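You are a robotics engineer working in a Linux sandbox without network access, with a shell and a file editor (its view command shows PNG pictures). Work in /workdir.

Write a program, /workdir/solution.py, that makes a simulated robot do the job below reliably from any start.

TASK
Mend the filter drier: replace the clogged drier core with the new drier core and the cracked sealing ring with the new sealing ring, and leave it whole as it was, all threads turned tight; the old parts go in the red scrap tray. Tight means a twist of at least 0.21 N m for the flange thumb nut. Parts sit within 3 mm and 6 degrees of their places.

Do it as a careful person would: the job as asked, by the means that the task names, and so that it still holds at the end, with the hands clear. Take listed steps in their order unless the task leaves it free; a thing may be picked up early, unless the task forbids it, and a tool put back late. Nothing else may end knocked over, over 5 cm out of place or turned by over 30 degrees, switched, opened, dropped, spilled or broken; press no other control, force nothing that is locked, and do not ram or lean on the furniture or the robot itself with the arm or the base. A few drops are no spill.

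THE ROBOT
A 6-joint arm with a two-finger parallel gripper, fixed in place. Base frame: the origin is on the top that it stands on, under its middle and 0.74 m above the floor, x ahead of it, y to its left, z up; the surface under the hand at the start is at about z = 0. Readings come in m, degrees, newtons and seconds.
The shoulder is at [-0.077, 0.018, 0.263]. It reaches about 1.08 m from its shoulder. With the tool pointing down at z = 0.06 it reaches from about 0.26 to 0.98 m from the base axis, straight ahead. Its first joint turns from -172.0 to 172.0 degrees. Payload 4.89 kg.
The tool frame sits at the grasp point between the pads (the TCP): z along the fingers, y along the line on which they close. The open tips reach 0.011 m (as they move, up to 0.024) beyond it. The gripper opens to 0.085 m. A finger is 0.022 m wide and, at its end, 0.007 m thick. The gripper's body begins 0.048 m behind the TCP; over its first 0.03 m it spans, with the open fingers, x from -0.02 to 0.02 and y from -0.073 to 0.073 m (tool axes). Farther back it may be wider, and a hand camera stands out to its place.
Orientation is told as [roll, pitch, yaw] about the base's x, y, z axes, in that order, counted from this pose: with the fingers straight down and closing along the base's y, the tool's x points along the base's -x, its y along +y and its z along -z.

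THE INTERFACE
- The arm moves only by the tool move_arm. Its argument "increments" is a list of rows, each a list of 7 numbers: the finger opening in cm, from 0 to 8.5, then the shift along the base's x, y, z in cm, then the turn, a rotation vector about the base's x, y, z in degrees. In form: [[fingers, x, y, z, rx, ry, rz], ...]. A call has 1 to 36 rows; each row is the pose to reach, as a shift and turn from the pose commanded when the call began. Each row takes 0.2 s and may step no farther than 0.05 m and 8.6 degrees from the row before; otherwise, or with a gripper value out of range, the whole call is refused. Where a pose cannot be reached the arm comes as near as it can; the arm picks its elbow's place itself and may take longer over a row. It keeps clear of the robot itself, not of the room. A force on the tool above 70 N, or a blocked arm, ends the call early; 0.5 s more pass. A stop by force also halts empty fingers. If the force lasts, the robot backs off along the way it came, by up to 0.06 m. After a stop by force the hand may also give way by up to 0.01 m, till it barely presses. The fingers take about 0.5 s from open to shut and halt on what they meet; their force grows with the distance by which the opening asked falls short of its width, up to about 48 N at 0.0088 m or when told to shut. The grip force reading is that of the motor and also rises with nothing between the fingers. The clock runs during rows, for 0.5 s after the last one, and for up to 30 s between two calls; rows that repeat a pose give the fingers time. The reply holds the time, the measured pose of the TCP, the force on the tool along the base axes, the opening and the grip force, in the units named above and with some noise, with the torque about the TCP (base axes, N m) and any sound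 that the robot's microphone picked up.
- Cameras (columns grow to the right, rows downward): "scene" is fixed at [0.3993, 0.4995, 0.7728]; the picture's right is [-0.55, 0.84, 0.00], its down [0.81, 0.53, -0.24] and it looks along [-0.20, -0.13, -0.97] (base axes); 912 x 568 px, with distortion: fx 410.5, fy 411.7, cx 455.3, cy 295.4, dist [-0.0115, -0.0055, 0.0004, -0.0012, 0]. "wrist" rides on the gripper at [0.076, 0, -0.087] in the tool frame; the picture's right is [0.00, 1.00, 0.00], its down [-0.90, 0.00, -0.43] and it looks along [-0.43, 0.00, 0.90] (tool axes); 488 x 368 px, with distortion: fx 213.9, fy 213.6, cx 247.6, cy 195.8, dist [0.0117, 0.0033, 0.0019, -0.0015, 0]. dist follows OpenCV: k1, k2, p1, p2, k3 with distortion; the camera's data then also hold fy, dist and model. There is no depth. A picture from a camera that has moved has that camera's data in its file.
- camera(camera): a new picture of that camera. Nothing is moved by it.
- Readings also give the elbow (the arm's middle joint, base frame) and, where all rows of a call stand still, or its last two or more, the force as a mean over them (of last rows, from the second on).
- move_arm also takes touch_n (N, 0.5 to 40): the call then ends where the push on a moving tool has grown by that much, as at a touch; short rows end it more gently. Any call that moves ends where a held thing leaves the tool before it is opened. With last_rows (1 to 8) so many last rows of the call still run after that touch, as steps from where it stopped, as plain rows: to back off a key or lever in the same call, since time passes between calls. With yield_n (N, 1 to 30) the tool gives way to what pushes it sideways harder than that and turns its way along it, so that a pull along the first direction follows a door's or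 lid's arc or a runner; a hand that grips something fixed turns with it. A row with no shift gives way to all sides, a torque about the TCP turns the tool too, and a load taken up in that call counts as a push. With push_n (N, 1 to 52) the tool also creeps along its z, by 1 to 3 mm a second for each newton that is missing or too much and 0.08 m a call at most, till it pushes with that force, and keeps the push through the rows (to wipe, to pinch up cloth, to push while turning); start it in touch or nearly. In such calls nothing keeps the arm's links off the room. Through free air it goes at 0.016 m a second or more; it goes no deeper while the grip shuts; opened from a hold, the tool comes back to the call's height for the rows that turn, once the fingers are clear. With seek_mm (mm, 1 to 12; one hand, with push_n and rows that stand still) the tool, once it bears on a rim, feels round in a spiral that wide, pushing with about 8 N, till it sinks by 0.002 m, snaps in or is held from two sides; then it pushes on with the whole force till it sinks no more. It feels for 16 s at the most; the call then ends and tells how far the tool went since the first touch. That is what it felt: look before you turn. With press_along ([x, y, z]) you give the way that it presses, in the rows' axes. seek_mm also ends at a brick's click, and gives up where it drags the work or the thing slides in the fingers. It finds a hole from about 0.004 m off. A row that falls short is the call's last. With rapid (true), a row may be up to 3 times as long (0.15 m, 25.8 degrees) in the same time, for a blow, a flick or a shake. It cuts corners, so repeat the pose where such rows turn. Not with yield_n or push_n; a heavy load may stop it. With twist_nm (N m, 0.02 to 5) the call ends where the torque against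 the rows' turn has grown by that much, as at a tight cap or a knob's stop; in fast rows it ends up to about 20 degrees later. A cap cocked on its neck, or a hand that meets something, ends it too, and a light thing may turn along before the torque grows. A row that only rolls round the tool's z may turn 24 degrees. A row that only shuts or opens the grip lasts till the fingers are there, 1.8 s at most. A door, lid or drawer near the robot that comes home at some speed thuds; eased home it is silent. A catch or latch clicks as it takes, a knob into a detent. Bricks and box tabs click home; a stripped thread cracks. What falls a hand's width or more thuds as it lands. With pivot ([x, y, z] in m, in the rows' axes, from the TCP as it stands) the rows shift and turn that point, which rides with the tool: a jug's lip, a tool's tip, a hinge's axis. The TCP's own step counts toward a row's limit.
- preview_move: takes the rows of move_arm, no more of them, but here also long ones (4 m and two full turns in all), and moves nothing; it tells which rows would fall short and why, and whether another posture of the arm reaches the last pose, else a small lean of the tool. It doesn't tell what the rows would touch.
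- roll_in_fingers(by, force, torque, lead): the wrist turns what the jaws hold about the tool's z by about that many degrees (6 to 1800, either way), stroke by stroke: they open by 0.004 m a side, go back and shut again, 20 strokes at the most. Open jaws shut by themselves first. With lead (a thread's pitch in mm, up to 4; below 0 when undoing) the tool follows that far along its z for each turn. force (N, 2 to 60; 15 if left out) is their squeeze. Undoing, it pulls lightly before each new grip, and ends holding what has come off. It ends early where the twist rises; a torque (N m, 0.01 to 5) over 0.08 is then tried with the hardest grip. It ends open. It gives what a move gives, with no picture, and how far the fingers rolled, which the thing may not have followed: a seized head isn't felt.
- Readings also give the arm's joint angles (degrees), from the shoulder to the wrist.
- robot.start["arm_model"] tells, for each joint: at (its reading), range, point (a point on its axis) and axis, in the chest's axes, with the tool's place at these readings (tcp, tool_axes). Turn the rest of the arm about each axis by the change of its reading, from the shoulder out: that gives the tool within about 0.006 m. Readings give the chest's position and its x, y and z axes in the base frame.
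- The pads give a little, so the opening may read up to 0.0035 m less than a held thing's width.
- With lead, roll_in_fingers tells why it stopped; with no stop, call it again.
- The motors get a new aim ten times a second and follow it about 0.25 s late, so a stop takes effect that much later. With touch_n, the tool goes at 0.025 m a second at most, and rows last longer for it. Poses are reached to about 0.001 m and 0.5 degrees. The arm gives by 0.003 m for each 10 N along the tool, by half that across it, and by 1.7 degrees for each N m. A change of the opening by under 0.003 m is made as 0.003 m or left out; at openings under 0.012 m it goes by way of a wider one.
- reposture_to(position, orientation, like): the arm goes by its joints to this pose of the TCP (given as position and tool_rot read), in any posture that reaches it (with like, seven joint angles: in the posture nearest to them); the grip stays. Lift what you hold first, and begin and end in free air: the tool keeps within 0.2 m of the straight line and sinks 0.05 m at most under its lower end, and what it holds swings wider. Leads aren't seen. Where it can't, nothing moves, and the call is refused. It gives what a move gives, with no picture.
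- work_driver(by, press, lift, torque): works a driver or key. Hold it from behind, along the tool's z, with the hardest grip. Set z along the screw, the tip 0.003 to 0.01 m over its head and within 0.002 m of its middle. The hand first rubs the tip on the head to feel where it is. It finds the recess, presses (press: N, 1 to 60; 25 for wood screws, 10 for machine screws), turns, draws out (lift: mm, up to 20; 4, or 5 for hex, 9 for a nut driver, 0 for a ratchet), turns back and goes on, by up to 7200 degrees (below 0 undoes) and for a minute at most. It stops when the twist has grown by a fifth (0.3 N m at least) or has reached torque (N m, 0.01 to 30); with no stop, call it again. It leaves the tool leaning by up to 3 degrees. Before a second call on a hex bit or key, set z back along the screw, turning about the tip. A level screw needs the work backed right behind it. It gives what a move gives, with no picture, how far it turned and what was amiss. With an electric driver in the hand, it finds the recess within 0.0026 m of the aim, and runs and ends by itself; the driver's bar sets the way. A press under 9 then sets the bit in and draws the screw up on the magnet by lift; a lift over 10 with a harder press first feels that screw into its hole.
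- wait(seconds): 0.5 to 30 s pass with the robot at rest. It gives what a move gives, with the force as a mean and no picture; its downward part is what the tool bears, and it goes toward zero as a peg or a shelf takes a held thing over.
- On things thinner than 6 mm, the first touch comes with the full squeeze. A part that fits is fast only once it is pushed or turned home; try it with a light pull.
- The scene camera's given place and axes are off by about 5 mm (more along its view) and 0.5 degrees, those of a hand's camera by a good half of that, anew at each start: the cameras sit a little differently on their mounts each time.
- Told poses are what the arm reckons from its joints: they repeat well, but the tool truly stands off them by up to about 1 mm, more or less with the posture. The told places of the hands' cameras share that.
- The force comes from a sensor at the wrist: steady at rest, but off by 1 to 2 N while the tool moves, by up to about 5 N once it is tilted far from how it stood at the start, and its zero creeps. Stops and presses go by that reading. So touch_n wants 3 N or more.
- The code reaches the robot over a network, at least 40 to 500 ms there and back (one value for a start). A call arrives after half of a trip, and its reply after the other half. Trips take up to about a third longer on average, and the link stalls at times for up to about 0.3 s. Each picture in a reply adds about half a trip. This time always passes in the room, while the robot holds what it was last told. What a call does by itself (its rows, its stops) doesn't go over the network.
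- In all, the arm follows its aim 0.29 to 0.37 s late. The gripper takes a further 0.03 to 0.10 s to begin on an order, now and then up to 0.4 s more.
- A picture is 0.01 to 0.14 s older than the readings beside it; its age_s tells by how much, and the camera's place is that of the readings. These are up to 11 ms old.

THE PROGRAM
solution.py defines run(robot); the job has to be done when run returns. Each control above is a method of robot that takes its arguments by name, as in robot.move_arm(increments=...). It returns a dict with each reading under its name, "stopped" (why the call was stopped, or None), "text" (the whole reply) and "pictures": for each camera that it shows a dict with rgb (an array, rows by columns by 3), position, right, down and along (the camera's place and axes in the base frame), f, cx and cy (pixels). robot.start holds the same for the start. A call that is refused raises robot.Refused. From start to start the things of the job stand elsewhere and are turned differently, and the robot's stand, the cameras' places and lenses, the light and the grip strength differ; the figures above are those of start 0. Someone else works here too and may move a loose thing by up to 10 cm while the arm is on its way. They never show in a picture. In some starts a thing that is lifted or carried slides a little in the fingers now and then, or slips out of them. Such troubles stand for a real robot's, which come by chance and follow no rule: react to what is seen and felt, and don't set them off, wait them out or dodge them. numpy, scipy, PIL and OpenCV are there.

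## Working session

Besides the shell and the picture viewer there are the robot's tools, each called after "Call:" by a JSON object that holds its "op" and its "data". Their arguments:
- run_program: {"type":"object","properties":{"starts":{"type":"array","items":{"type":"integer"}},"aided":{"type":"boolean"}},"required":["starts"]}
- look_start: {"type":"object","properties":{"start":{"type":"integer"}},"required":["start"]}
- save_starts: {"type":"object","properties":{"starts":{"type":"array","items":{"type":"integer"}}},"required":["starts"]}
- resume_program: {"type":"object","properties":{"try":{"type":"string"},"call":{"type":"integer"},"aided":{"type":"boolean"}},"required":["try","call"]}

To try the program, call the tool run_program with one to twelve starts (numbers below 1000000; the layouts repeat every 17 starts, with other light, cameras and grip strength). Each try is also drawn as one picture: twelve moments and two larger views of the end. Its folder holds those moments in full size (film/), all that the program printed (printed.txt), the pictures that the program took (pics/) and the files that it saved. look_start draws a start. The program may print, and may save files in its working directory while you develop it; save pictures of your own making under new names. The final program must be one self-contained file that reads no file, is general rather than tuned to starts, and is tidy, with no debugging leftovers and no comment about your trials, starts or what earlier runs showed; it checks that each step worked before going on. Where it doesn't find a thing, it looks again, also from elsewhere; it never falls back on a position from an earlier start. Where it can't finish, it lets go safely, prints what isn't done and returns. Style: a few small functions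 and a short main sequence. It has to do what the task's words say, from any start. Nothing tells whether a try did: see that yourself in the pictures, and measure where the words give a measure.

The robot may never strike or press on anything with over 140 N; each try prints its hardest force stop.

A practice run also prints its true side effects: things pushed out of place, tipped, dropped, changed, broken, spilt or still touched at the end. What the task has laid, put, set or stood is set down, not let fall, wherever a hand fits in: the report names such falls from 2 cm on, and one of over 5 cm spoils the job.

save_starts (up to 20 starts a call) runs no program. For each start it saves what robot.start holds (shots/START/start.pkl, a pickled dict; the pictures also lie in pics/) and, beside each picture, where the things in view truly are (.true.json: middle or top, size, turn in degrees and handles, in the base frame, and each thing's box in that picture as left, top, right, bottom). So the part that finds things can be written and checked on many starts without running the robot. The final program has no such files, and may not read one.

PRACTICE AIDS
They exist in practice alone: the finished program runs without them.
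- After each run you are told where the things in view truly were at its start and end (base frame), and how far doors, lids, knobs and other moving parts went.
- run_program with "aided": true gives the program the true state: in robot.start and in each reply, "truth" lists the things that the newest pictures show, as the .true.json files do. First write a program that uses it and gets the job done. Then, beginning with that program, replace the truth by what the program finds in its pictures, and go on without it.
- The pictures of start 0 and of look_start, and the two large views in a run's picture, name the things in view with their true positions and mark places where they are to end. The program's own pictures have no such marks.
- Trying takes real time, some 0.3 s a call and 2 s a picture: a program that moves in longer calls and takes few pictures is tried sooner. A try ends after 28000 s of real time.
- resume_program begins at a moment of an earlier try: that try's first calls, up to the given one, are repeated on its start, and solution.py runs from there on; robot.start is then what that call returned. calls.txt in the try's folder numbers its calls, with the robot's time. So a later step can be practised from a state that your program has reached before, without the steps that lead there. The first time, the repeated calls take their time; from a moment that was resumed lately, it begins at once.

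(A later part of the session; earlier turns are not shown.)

View /workdir/runs/028_start204/film.png

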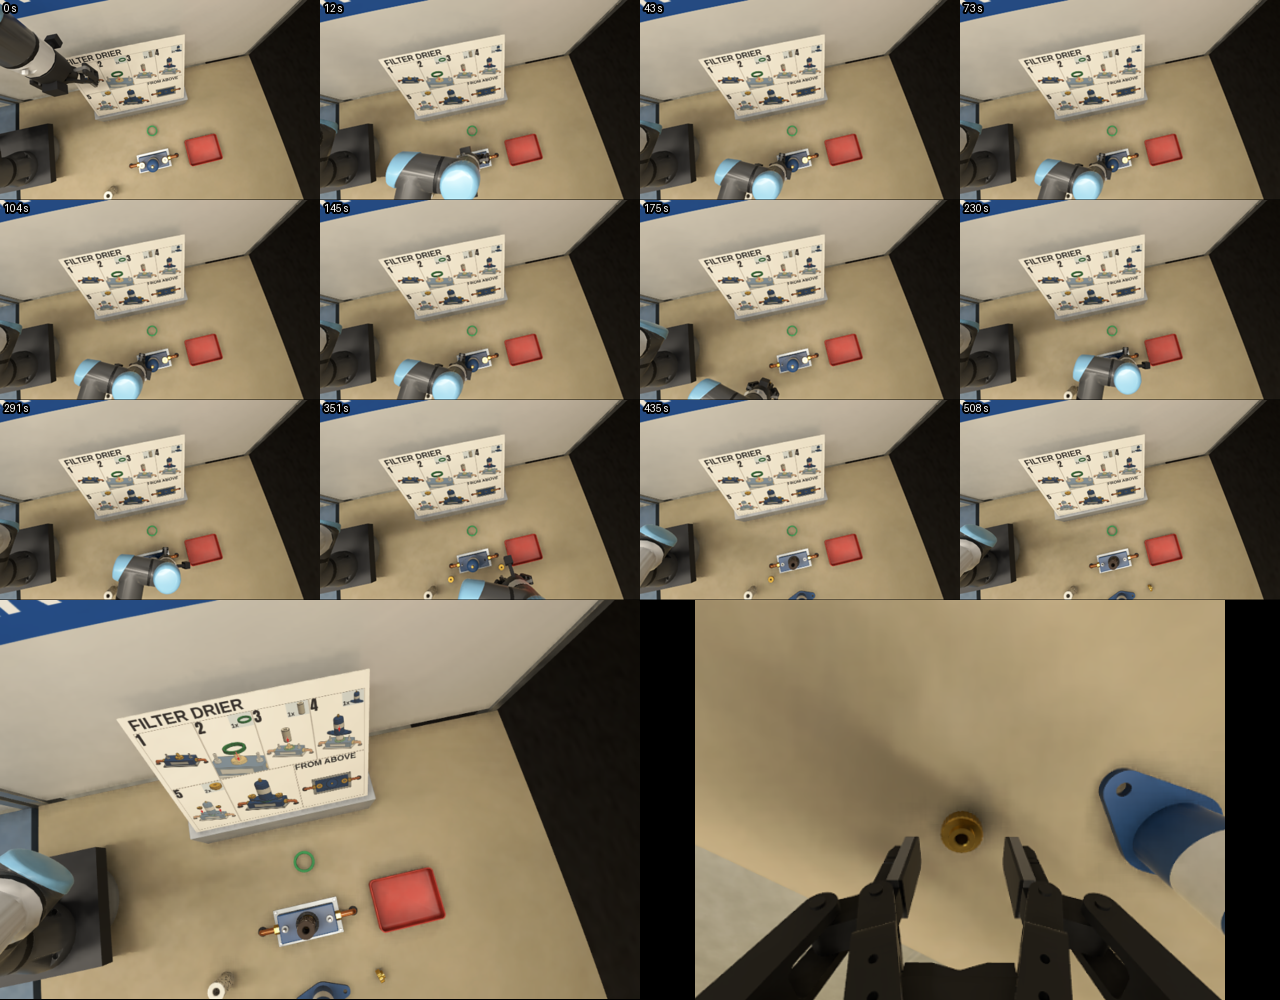

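```bash
cd /workdir && cat src/a_head.py src/b_see.py
```

```text
"""Mend the filter drier: fit the new core and sealing ring, and scrap the old ones."""
from collections import Counter, namedtuple
from dataclasses import dataclass
from functools import partial
from itertools import combinations

import cv2
import numpy as np
from scipy import ndimage
from scipy.optimize import least_squares
from scipy.signal import fftconvolve
from scipy.spatial.transform import Rotation

UP = np.array([0.0, 0.0, 1.0])
BASE_AXIS = np.array([.06, 0.0, 0.0])             # where the arm's first joint stands

# Sizes in m. seat: height of the part's foot on the drier. grip: height of the TCP over the foot.
# side: from the TCP to the part's axis. opening and squeeze: the finger openings asked round the
# part and on it. width: what a good hold reads.
Part = namedtuple("Part", "name colour radius bore height seat grip side opening squeeze width")
NUT = Part("thumb nut", "brass", .014, .0037, .016, .054, .027, 0, .040, 0, (.024, .033))
SHELL = Part("shell", "blue", .032, 0, .118, .044, .081, 0, .070, 0, (.048, .055))
NEW_CORE = Part("new core", "white", .0185, .0073, .075, .046, .056, 0, .060, 0, (.034, .043))
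OLD_CORE = NEW_CORE._replace(name="clogged core", colour="black")
NEW_RING = Part("new ring", "green", .0275, .021, .008, .036, .028, .0235, .020, .006, (.0075, .015))
OLD_RING = NEW_RING._replace(name="cracked ring", colour="black")
SQUASHED_RING = OLD_RING._replace(radius=.036, grip=.027, side=0, opening=.065, squeeze=.024, width=(.025, .06))
ALL_PARTS = Counter([NUT, NUT, SHELL, NEW_CORE, OLD_CORE, NEW_RING, OLD_RING])

# Each part as it looks lying on its side: boxes (from, to, half width) along its axis, from its foot.
OUTLINES = {NUT: [(0, .005, .0085), (.005, .016, .014)], SHELL: [(0, .006, .066), (0, .108, .0255)],
            NEW_CORE: [(0, .075, .0185)], OLD_CORE: [(0, .075, .0185)]}
PAD = .016                                         # from the TCP to where the pads hold a lying part

STUD_SPAN, STUD_TOP = .056, .066                   # from the drier's middle to each stud, and their height
TRAY_SIZE, TRAY_FLOOR, TRAY_RIM = (.17, .13), .004, .03
FLANGE_EYE = .012, .0045                           # radii of the flange's round ends and of their holes
THREAD_TURNS = 6
NUT_GRIP, STROKE_OPENING = .081, .036              # the TCP's height and the fingers' opening at a seated nut
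HIGH = .42                                         # a height of the TCP that clears everything on the table
TRIES = 10
TIGHT = .36                                        # N m, with a margin over what is asked


@dataclass(eq=False)
class Thing:
    """A part where it stands: the place of its foot, and its direction."""
    part: Part
    place: np.ndarray
    yaw: float


class Trouble(Exception):
    """A step cannot be finished."""


class Retry(Trouble):
    """A step went wrong in a way that another try may mend."""


class Slip(Retry):
    """The part in the fingers has shifted or is gone."""


def heading(degrees):
    return np.array([np.cos(np.radians(degrees)), np.sin(np.radians(degrees)), 0.0])


def bearing(vector):
    return np.degrees(np.arctan2(vector[1], vector[0]))


def level(point, z):
    return np.array([point[0], point[1], z])


def apart(a, b):
    return np.hypot(a[0] - b[0], a[1] - b[1])


def leaning(yaw, pitch):
    """The direction from the fingers to the wrist."""
    return np.sin(np.radians(pitch)) * heading(yaw) + np.cos(np.radians(pitch)) * UP


def nearest_turn(angle, to, period=360):
    return to + (angle - to + period / 2) % period - period / 2


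# ---------------------------------------------------------------- seeing

class View:
    """A picture with its camera; mount corrects the camera's told place and axes."""

    def __init__(self, picture, mount=np.zeros(6)):
        axes = np.array([picture["right"], picture["down"], picture["along"]])
        self.picture = picture
        self.rgb = np.float32(picture["rgb"])
        self.eye = picture["position"] + mount[:3] @ axes
        self.axes = Rotation.from_rotvec(mount[3:]).as_matrix() @ axes
        r, g, b = sample = self.rgb[::4, ::4].reshape(-1, 3).T
        tan = (g > 70) & (r > g) & (r < 1.4 * g) & (b < .88 * g) & (b > .6 * g)
        self.table = np.median(sample[:, tan] if tan.any() else sample, 1)

    def pixels(self, points):
        lens = self.picture
        x, y, depth = np.moveaxis((points - self.eye) @ self.axes.T, -1, 0)
        x, y = np.clip(np.array([x, y]) / np.maximum(depth, 1e-4), -2, 2)
        k1, k2, p1, p2, k3 = lens["dist"]
        r = x * x + y * y
        column = lens["f"] * (x * k + 2 * p1 * x * y + p2 * (r + 2 * x * x)) + lens["cx"]
        row = lens["fy"] * (y * k + 2 * p2 * x * y + p1 * (r + 2 * y * y)) + lens["cy"]
        return np.stack([column, row], -1)

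    def shows(self, points, margin=0):
        pixels = self.pixels(points)
        return ((pixels > margin) & (pixels + margin < self.rgb.shape[1::-1])).all(-1)


class Plan:
    """What a view shows of a level square, redrawn as if seen from straight above."""

    def __init__(self, view, middle, half, cell):
        steps = np.arange(-round(half / cell), round(half / cell) + 1) * cell
        self.cell = cell
        self.points = middle + np.stack([*np.meshgrid(steps, steps), np.zeros((len(steps),) * 2)], -1)
        self.offset = np.hypot(steps, steps[:, None])
        self.shown = view.shows(self.points)
        pixels = np.float32(view.pixels(self.points))
        self.rgb = cv2.remap(view.rgb, pixels, None, cv2.INTER_LINEAR, borderMode=cv2.BORDER_REPLICATE)
        self.table = view.table

    def colour(self, name):
        """The cells of one colour; pale colours are judged against the table's."""
        r, g, b = np.moveaxis(self.rgb + 10, -1, 0)
        redder, light, bluer = np.moveaxis(np.log((self.rgb + 10) / (self.table + 10)), -1, 0)
        redder, bluer = redder - light, bluer - light
        return self.shown & {
            "red": (r > 1.6 * g) & (b > .7 * g),
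            "green": (g > 1.25 * r) & (g > 1.15 * b),
            "blue": (bluer - redder > .44) & (bluer > .2) & (light > -1.3),
            "table": (abs(redder) < .1) & (abs(bluer) < .1) & (light > -.7),
            "black": (light < -.55) & (abs(redder) < .3),
            "white": (bluer > .03) & (bluer < .35) & (redder > -.25) & (light > -.2),
            "brass": ((bluer < -.15) | (g > 250)) & (abs(redder) < .3),
            "speckled": self.band(abs(light - self.band(light, 0, .005)), 0, .004) > .035,
        }[name]

    def spokes(self, radius):
        steps = np.arange(-int(radius / self.cell) - 4, int(radius / self.cell) + 5) * self.cell
        return steps + 1j * steps[:, None]

    def band(self, values, inner, outer):
        """The mean of the values in a ring round each cell."""
        radius = abs(self.spokes(outer))
        ring = np.float32((radius >= inner) & (radius <= outer))
        return cv2.filter2D(np.float32(values), -1, ring / ring.sum())

    def roundness(self, *radii):
        """How well the edges round each cell fit circles of these radii; 1 at best."""
        smooth = cv2.GaussianBlur(self.rgb, (0, 0), 1)
        slope = (cv2.Sobel(smooth, -1, 1, 0) + 1j * cv2.Sobel(smooth, -1, 0, 1)) / (8000 * self.cell)
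        strongest = ndimage.maximum_filter((abs(slope) ** 2).sum(-1), int(.004 / self.cell) | 1)
        spokes = self.spokes(max(radii))
        rings = [np.exp(-((abs(spokes) - radius) / (1.2 * self.cell)) ** 2) for radius in radii]
        kernel = np.average([ring / ring.sum() for ring in rings], 0, np.sqrt(radii))
        edges = (slope ** 2).sum(-1) / (strongest + 36)
        return fftconvolve(edges, kernel * np.exp(-2j * np.angle(spokes)), "same").real

    def outline(self, boxes, inside, round_it, step):
        """The best fit of a shape made of boxes to what should be in it and round it: score, place and direction."""
        spokes, best = self.spokes(1.2 * np.abs(boxes).max() + .01), (-1, None, 0)
        for yaw in range(0, 360, step):
            local = spokes * np.exp(-1j * np.radians(yaw))
            gap = np.min([np.maximum.reduce([start - local.real, local.real - end, abs(local.imag) - half])
                          for start, end, half in boxes], 0)
            score = sum(cv2.filter2D(np.float32(values), -1, area / area.sum(), borderType=cv2.BORDER_CONSTANT)
                        for values, area in ((inside, gap < 0), (round_it, (gap > 0) & (gap < .008))))
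            if score.max() > best[0]:
                top = self.points.reshape(-1, 3)[score.argmax()]
                near = (score > score.max() - .005) & (np.linalg.norm(self.points - top, axis=-1) < .02)
                best = score.max(), level(self.points[near].mean(0), 0), yaw
        return best

    def peaks(self, score, least, spacing=.02):
        """The places where the score peaks, the best first."""
        tops = (score == ndimage.maximum_filter(score, int(spacing / self.cell) * 2 + 1)) & (score > least)
        return self.points[tops][np.argsort(-score[tops])]

    def blobs(self, mask, least, most, gap=.01):
        """The points of each patch whose area lies in this range; narrow gaps are bridged."""
        joined = ndimage.binary_dilation(mask, iterations=max(1, int(gap / 2 / self.cell)))
        labels = ndimage.label(joined)[0] * mask
        areas = np.bincount(labels.ravel()) * self.cell ** 2
        return [self.points[labels == i] for i in range(1, len(areas)) if least < areas[i] < most]


def circle(view, guess, radii, reach):
    """The exact middle of level circles near the guess, and how well they fit."""
    plan = Plan(view, guess, reach + max(radii) + .003, .0004)
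    score = np.where(plan.offset < reach, plan.roundness(*radii), -1)
    i, j = np.unravel_index(score.argmax(), score.shape)
    top = np.s_[i - 2:i + 3, j - 2:j + 3]
    weights = np.maximum(score[top] - .85 * score[i, j], 1e-9)
    return np.average(plan.points[top].reshape(-1, 3), 0, weights.ravel()), score[i, j]


def long_axis(points):
    offsets = (points - points.mean(0)) @ [1, 1j, 0]
    return np.degrees(np.angle((offsets ** 2).sum())) / 2


def spot_driers(view):
    """Rough places of blue things of the drier's size that stand on the table, the likeliest first."""
    plan = Plan(view, .06 * UP, 1.0, .003)
    surround = plan.band(plan.colour("table"), .1, .15) / (plan.band(plan.shown, .1, .15) + .01)
    tray = np.minimum(plan.band(plan.colour("red"), .15, .35) / .02, 1)
    fill = np.minimum(plan.band(plan.colour("blue"), 0, .06), .6)
    return plan.peaks(fill * surround * (1 + tray) * (abs(plan.offset - .62) < .28), .15, .15)


def spot_flange(view, guess):
    """The middle and direction of the pair of nuts on the flange, or None."""
    plan = Plan(view, level(guess, STUD_TOP), .15, .001)
    for a, b in combinations(plan.peaks(plan.roundness(NUT.radius), .3)[:6], 2):
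        if abs(apart(a, b) - 2 * STUD_SPAN) < .006:
            return level((a + b) / 2, 0), bearing(b - a)
    return None


def calibrate(pictures, middle, yaw):
    """Fit the drier's middle and direction and the hand camera's mount to views of the two nuts."""
    def nut_top(x, side):
        return level(x, STUD_TOP) + side * STUD_SPAN * heading(x[2])

    def misfit(x):
        errors = [(View(picture, x[3:]).pixels(nut_top(x, side)) - pixel) / .3 for picture, side, pixel in seen]
        return np.concatenate(errors + [x[3:6] / .003, x[6:] / .005])

    x = np.r_[middle[:2], yaw, np.zeros(6)]
    for reach in (.016, .003):
        seen = []
        for picture in pictures:
            view = View(picture, x[3:])
            for side in (-1, 1):
                top, score = circle(view, nut_top(x, side), (NUT.radius, NUT.bore), reach)
                if score > .2:
                    seen.append((picture, side, view.pixels(top)))
        x = least_squares(misfit, x, x_scale=[.001, .001, 1] + [.002] * 6, loss="soft_l1", f_scale=2).x
    if len(seen) < 1.5 * len(pictures) or np.median(abs(misfit(x))) > 2:
        return None
    return level(x, 0), x[2], x[3:]


def spot_tray(view, guess, reach):
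    """The middle and direction of the red tray, which may be partly hidden, or None."""
    plan = Plan(view, level(guess, .7 * TRAY_RIM), reach + .11, .003)
    box = -TRAY_SIZE[0] / 2, TRAY_SIZE[0] / 2, TRAY_SIZE[1] / 2
    score, *pose = plan.outline([box], 1.0 * plan.colour("red") - plan.colour("table"), 0 * plan.shown, 5)
    return pose if score > .25 else None


def spot_lying(view, part, guess, reach, allowed):
    """Where to grip a part that lies on its side, and the direction from its foot to its top; or None."""
    plan = Plan(view, level(guess, part.radius), reach + part.height, .001 if part is NUT else .002)
    inside = plan.colour("speckled" if part is NEW_CORE else part.colour)
    boxes = np.array(OUTLINES[part]) - (part.grip - PAD) * np.array([1, 1, 0])
    score, *pose = plan.outline(boxes, inside & allowed(plan.points), plan.colour("table") & ~inside, 10)
    return pose if score > 1.2 else None


def spot_parts(view, part, guess, reach, foot=0.0):
    """The places of upright nuts, cores or rings of one kind near the guess, the clearest first."""
    plan = Plan(view, level(guess, foot + part.height), reach + part.radius, .001)
    face = part.bore + .001, part.radius - .001
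    score = plan.roundness(part.radius, part.bore) * plan.band(plan.colour(part.colour), *face)
    if part in (NUT, NEW_CORE):
        light = np.log(plan.rgb[..., 1] + 10)
        score *= np.clip((plan.band(light, *face) - plan.band(light, 0, .8 * part.bore)) / .3, 0, 1)
    tops = plan.peaks(score * (plan.offset < reach), .22)
    return [level(circle(view, top, (part.radius, part.bore), .002)[0], foot) for top in tops]


def spot_shell(view, guess, reach, allowed):
    """The rough places of shells that stand, wholly in view, on the allowed part of the table."""
    plan = Plan(view, level(guess, SHELL.height / 2), reach + .08, .002)
    middles = [blob.mean(0) for blob in plan.blobs(plan.colour("blue") & allowed(plan.points), .002, .02, .04)]
    return [level(middle, 0) for middle in middles if view.shows(middle, 45)]


def shell_poses(view, guess):
    """The shell's exact place and direction, from the two eyes of its flange as seen from above."""
    plan = Plan(view, level(guess, .006), .08, .001)
    blob = max(plan.blobs(plan.colour("blue") & (plan.offset < .08), .002, 1), key=len, default=None)
    if blob is None:
        return []
    arm = STUD_SPAN * heading(long_axis(blob))
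    (a, fit_a), (b, fit_b) = (circle(view, blob.mean(0) + side * arm, FLANGE_EYE, .012) for side in (-1, 1))
    if min(fit_a, fit_b) < .2 or abs(apart(a, b) - 2 * STUD_SPAN) > .003:
        return []
    return [(level((a + b) / 2, 0), bearing(b - a))]
```

```bash
cd /workdir && cat src/c_arm.py
```

```text
# ---------------------------------------------------------------- moving

class Arm:
    """The robot, moved to absolute poses: a place, a yaw, and a pitch about the fingers' closing line."""

    CAMERA_BEHIND, SIDEWAYS, ROLL_LIMIT = .076, .127, 172

    def __init__(self, robot):
        self.robot, self.state = robot, robot.start
        self.opening = .085
        self.mount = np.zeros(6)
        self.load, self.side = None, 0.0      # the held part, and its offset along the closing line

    @property
    def position(self):
        return np.array(self.state["position"])

    @property
    def yaw(self):
        joints = self.state["joint angles"]
        return nearest_turn(self.state["tool_rot"][2], joints[0] - joints[-1])

    def neutral_yaw(self, place):
        """The yaw at which the wrist's last joint stands in the middle of its range at this place."""
        return bearing(place - BASE_AXIS) - np.degrees(np.arcsin(self.SIDEWAYS / apart(place, BASE_AXIS)))

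    def look(self, camera="wrist"):
        picture = self.robot.camera(camera=camera)["pictures"][camera]
        return View(picture, self.mount) if camera == "wrist" else View(picture)

    @property
    def gripping(self):
        return self.state["width"] > self.opening + .001 and self.state["gripper_force"] > 8

    def holds(self, part):
        return self.gripping and part.width[0] < self.state["width"] < part.width[1]

    def send(self, rows, **options):
        self.state = self.robot.move_arm(increments=np.array(rows, float).tolist(), **options)
        stopped = self.state["stopped"]
        if self.load and (not self.holds(self.load) or "left the tool" in (stopped or "")):
            raise Slip(f"the {self.load.name} slipped")
        return stopped

    def reach(self, to, yaw=None, pitch=0.0, step=.04, **options):
        """Head straight for a pose; returns why the move was stopped, if it was."""
        yaw = self.yaw if yaw is None else yaw
        if abs(yaw - self.yaw) > 170:
            self.reach((self.position + to) / 2, (yaw + self.yaw) / 2, pitch, step)
        start, shift = np.r_[self.state["tool_rot"][:2], self.yaw], to - self.position
        turn = [0, pitch, yaw] - start
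        count = int(np.clip(np.ceil(max(np.linalg.norm(shift) / step, np.linalg.norm(turn) / 8)), 1, 36))
        share = np.arange(1, count + 1)[:, None] / count
        turns = Rotation.from_euler("xyz", start + share * turn, True) * Rotation.from_euler("xyz", start, True).inv()
        rows = np.c_[np.full(count, 100 * self.opening), 100 * share * shift, turns.as_rotvec(degrees=True)]
        return self.send(rows, **options)

    def move(self, to, yaw=None, pitch=0.0, step=.04, slack=.006):
        if self.reach(to, yaw, pitch, step) or np.linalg.norm(self.position - to) > slack:
            raise Trouble(f"the hand did not get to {np.round(to, 3)}")

    def rise(self, z):
        """Go straight up to this height, or as near to it as the arm reaches."""
        if self.position[2] < z - .003:
            self.move(level(self.position, z), slack=.1)

    def settle(self, to, yaw):
        for _ in range(2):
            if np.linalg.norm((self.position - to) * [1, 1, .5]) > .0009 or abs(self.yaw - yaw) > 1:
                self.move(to, yaw)

    def feel(self, z, force=4, step=.005, pitch=0.0):
        """Go slowly up or down to this height; True if something is touched on the way."""
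        return bool(self.reach(level(self.position, z), None, pitch, step, touch_n=force))

    def insert(self, seat_z):
        """Lower the held part till the TCP is at its seat's height, feeling for the way in if need be."""
        self.feel(seat_z - .008, 3, .003)
        if self.position[2] > seat_z + .003:
            self.send([[100 * self.opening, 0, 0, 0, 0, 0, 0]] * 4, push_n=6, seek_mm=4)
        return -.006 < self.position[2] - seat_z < .005

    def fingers(self, opening):
        self.opening = opening = min(opening, .085)
        self.send([[100 * opening, 0, 0, 0, 0, 0, 0]] * 2)

    def grip(self, part, side=0.0):
        self.fingers(part.squeeze)
        if self.holds(part):
            self.load, self.side = part, side
        return bool(self.load)

    def release(self, opening):
        self.load = None
        self.fingers(opening)

    def strokes(self, turn, count, **options):
        """Turn a thumb nut stroke by stroke: shut, turn, open, turn back."""
        shut = [[0, 0, 0, 0, 0, 0, turn * share] for share in (0, .5, 1, 1)]
        opened = [[100 * STROKE_OPENING, 0, 0, 0, 0, 0, turn * share] for share in (1, .5, 0, 0)]
        self.opening = STROKE_OPENING
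        return self.send((shut + opened) * count, **options)

    def swing(self, place):
        """Rise and go round the base's axis till the hand is in line with the place."""
        self.reach(level(self.position, max(self.position[2], HIGH)))
        start, radius, z = bearing(self.position - BASE_AXIS), apart(self.position, BASE_AXIS), self.position[2]
        end = bearing(place - BASE_AXIS)
        for angle in np.linspace(start, end, int(abs(end - start) / 15) + 2)[1:]:
            self.reach(level(BASE_AXIS + radius * heading(angle), z))


def hand_shape(opening, load=None, side=0.0):
    """The hand and its load as upright cylinders: x, y, radius and lowest z, counted from the TCP."""
    half = opening / 2
    finger = [(half + .004, .011, -.024), (half + .018, .016, .016), (half / 2 + .035, .02, .04), (.05, .025, .06)]
    shape = [(0, sign * y, radius, z) for y, radius, z in finger for sign in (1, -1)]
    shape += [(0, 0, .04, .048), (0, 0, .06, .09), (-Arm.CAMERA_BEHIND, 0, .03, .06)]
    if load:
        shape += [(x, side, radius, -load.grip) for x, radius, _ in part_shape(load)]
    return np.array(shape)


def part_shape(part):
    """A part as upright cylinders: offset along its yaw, radius and height."""
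    if part.name == SHELL.name:
        return [(0, .026, part.height), (0, part.radius, .008), (-.05, .02, .008), (.05, .02, .008)]
    return [(0, part.radius, part.height)]


def on_its_side(part):
    """The part as the hand has to reckon with it while it lies."""
    return part._replace(name="lying " + part.name, radius=np.hypot(part.grip - PAD, np.max(OUTLINES[part], 0)[2]),
                         height=2 * part.radius, grip=part.radius + PAD, opening=part.opening + .012)


class Bench:
    """What stands where round the drier, and the ways and places that this leaves free."""

    def __init__(self, middle, yaw):
        self.middle, self.yaw = middle, yaw
        self.along, self.across = heading(yaw), heading(yaw + 90)
        self.tray = None                               # middle and direction
        self.fixed = [Thing(part, self.seat(part, side), yaw)        # known to be on the drier or in the tray
                      for part, side in ((NUT, -1), (NUT, 1), (SHELL, 0), (OLD_CORE, 0), (OLD_RING, 0))]
        self.loose = []                                # the other parts, as last seen
        self.nut_places = {side: self.seat(NUT, side) for side in (-1, 1)}      # where each was left
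        self.turns = {-1: 0.0, 1: 0.0}                 # how far each nut has been undone

    def at(self, along, across, z=0.0):
        return self.middle + along * self.along + across * self.across + z * UP

    def seat(self, part, side=0):
        return self.at(side * STUD_SPAN, 0, part.seat)

    def on_seat(self, part, side=0):
        """The thing of this kind that sits on or near its seat, if any."""
        things = [thing for thing in self.fixed + self.loose if thing.part is part]
        return next((thing for thing in things if apart(thing.place, self.seat(part, side)) < .02), None)

    def fitted(self, part, side=0):
        return self.on_seat(part, side) in self.fixed

    def scrapped(self, part):
        middle, yaw = self.tray
        offsets = [thing.place - middle for thing in self.loose if thing.part is part]
        seen = any(abs(o @ heading(yaw)) < TRAY_SIZE[0] / 2 and abs(o @ heading(yaw + 90)) < TRAY_SIZE[1] / 2
                   for o in offsets)
        return seen or any(thing.part is part and thing.place[2] == TRAY_FLOOR for thing in self.fixed)

    def forget(self, thing):
        self.fixed = [other for other in self.fixed if other is not thing]
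        self.loose = [other for other in self.loose if other is not thing]

    def on_table(self, points):
        """Whether the points lie in the working area and off the drier."""
        along, across = (points - self.middle) @ self.along, (points - self.middle) @ self.across
        return (abs(along) < .45) & (across > -.4) & (across < .25) & ((abs(along) > .08) | (abs(across) > .045))

    def obstacles(self, skip=None):
        """Upright cylinders (x, y, radius, top) for the drier, the leaflet behind it, the tray and the parts."""
        found = [(self.at(a, 0), .036, STUD_TOP) for a in np.linspace(-.05, .05, 5)]
        found += [(self.at(a, 0), .014, .035) for a in (-.11, -.09, .09, .11)]
        found += [(self.at(a, b), .01, .008) for a in (-.072, .072) for b in (-.033, .033)]
        found += [(self.at(a, b), .04, z) for a in np.linspace(-.18, .18, 10)
                  for b, z in ((.29, .17), (.35, .26), (.41, .38))]
        if self.tray:
            middle, yaw = self.tray
            found += [(middle + a * heading(yaw) + b * heading(yaw + 90), .025, TRAY_RIM)
                      for a in np.linspace(-.06, .06, 5) for b in (-.04, 0, .04)]
        found += [(thing.place + x * heading(thing.yaw), radius, thing.place[2] + top)
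                  for thing in self.fixed + self.loose if thing is not skip for x, radius, top in part_shape(thing.part)]
        return np.array([(*place[:2], radius, top) for place, radius, top in found])

    @staticmethod
    def gaps(shape, place, yaw, obstacles):
        """The sideways and the upward gap from each cylinder of the shape to each obstacle."""
        axes = (place + shape[:, :1] * heading(yaw) + shape[:, 1:2] * heading(yaw + 90))[:, None, :2]
        sideways = np.linalg.norm(axes - obstacles[:, :2], axis=2) - shape[:, 2:3] - obstacles[:, 2]
        return sideways, place[2] + shape[:, 3:] - obstacles[:, 3]

    def room(self, shape, place, yaw, obstacles):
        return np.maximum(*self.gaps(shape, place, yaw, obstacles)).min()

    def clear_height(self, shape, start, start_yaw, end, end_yaw):
        """The lowest height of the TCP at which the shape gets from one pose to the other."""
        obstacles, height = self.obstacles(), 0.0
        for share in np.linspace(0, 1, 41):
            place, yaw = level(start + share * (end - start), 0), start_yaw + share * (end_yaw - start_yaw)
            sideways, upward = self.gaps(shape, place, yaw, obstacles)
            height = max(height, .012 - upward[sideways < .01].min(initial=1))
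        return height

    def best_grasp(self, arm, thing, liked_yaw):
        """The TCP's place, its yaw and the part's offset for the roomiest grip near the liked yaw."""
        part, neutral = thing.part, arm.neutral_yaw(thing.place)
        if part.name == SHELL.name:
            return thing.place + part.grip * UP, nearest_turn(thing.yaw, liked_yaw, 180), 0.0
        shape, obstacles = hand_shape(part.opening), self.obstacles(thing)
        yaws = [yaw for yaw in liked_yaw + np.arange(-360, 361, 10) if abs(yaw - neutral) < 165]
        grasps = [(thing.place + part.grip * UP - side * heading(yaw + 90), yaw, side)
                  for yaw in yaws for side in (part.side, -part.side)]
        return max(grasps, key=lambda g: min(self.room(shape, *g[:2], obstacles), .015) - 3e-5 * abs(g[1] - liked_yaw))

    def free_place(self, part, near):
        """A place on the table close by, with room for the part and for the hand round it."""
        obstacles = self.obstacles()
        size = max(abs(x) + radius for x, radius, _ in part_shape(part))
        margins = obstacles[:, 2] + size + .4 * np.clip(obstacles[:, 3], part.height, .16)

        def merit(place):
            gap = (np.linalg.norm(obstacles[:, :2] - place[:2], axis=1) - margins).min()
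            return min(gap, .02, .2 - abs(apart(place, BASE_AXIS) - .61)) - .05 * apart(place, near)

        return max((self.at(a, b) for a in np.linspace(-.2, .2, 41) for b in np.linspace(-.22, .2, 43)), key=merit)

    def turning_place(self, arm):
        """A place with room for the hand and the wrist to lean far forward and back."""
        sweep = np.array([(-.09, 0, .085, 0), (0, 0, .085, 0), (.07, 0, .085, 0), (.17, 0, .07, .09),
                          (-.16, 0, .07, .09), (-.24, 0, .07, .09), (-.24, -.12, .07, .09)])
        obstacles = self.obstacles()
        places = [self.at(a, b) for a in np.linspace(-.2, .2, 21) for b in np.linspace(-.27, .17, 23)]
        return max((place for place in places if .48 < apart(place, BASE_AXIS) < .68),
                   key=lambda place: self.room(sweep, place, arm.neutral_yaw(place), obstacles))

    def stroke_range(self, arm, side):
        """The yaws between which the hand can turn a nut, with its camera away from the shell."""
        neutral = arm.neutral_yaw(self.at(side * STUD_SPAN, 0))
        inward = nearest_turn(self.yaw + 90 + 90 * side, neutral)
        low, high = max(inward - 37, neutral - arm.ROLL_LIMIT), min(inward + 37, neutral + arm.ROLL_LIMIT)
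        stroke = min(46, high - low)
        low = np.clip(inward - stroke / 2, low, high - stroke)
        return low, low + stroke


def travel(arm, bench, to, yaw):
    """Go up, over and down to a pose, no higher than the way needs."""
    shape = hand_shape(arm.state["width"], arm.load, arm.side)
    height = bench.clear_height(shape, arm.position, arm.yaw, to, yaw)
    arm.rise(max(height, min(to[2], .2)))
    if height > to[2] + .001:
        arm.move(level(to, height), yaw, slack=.03)
    arm.move(to, yaw)
```

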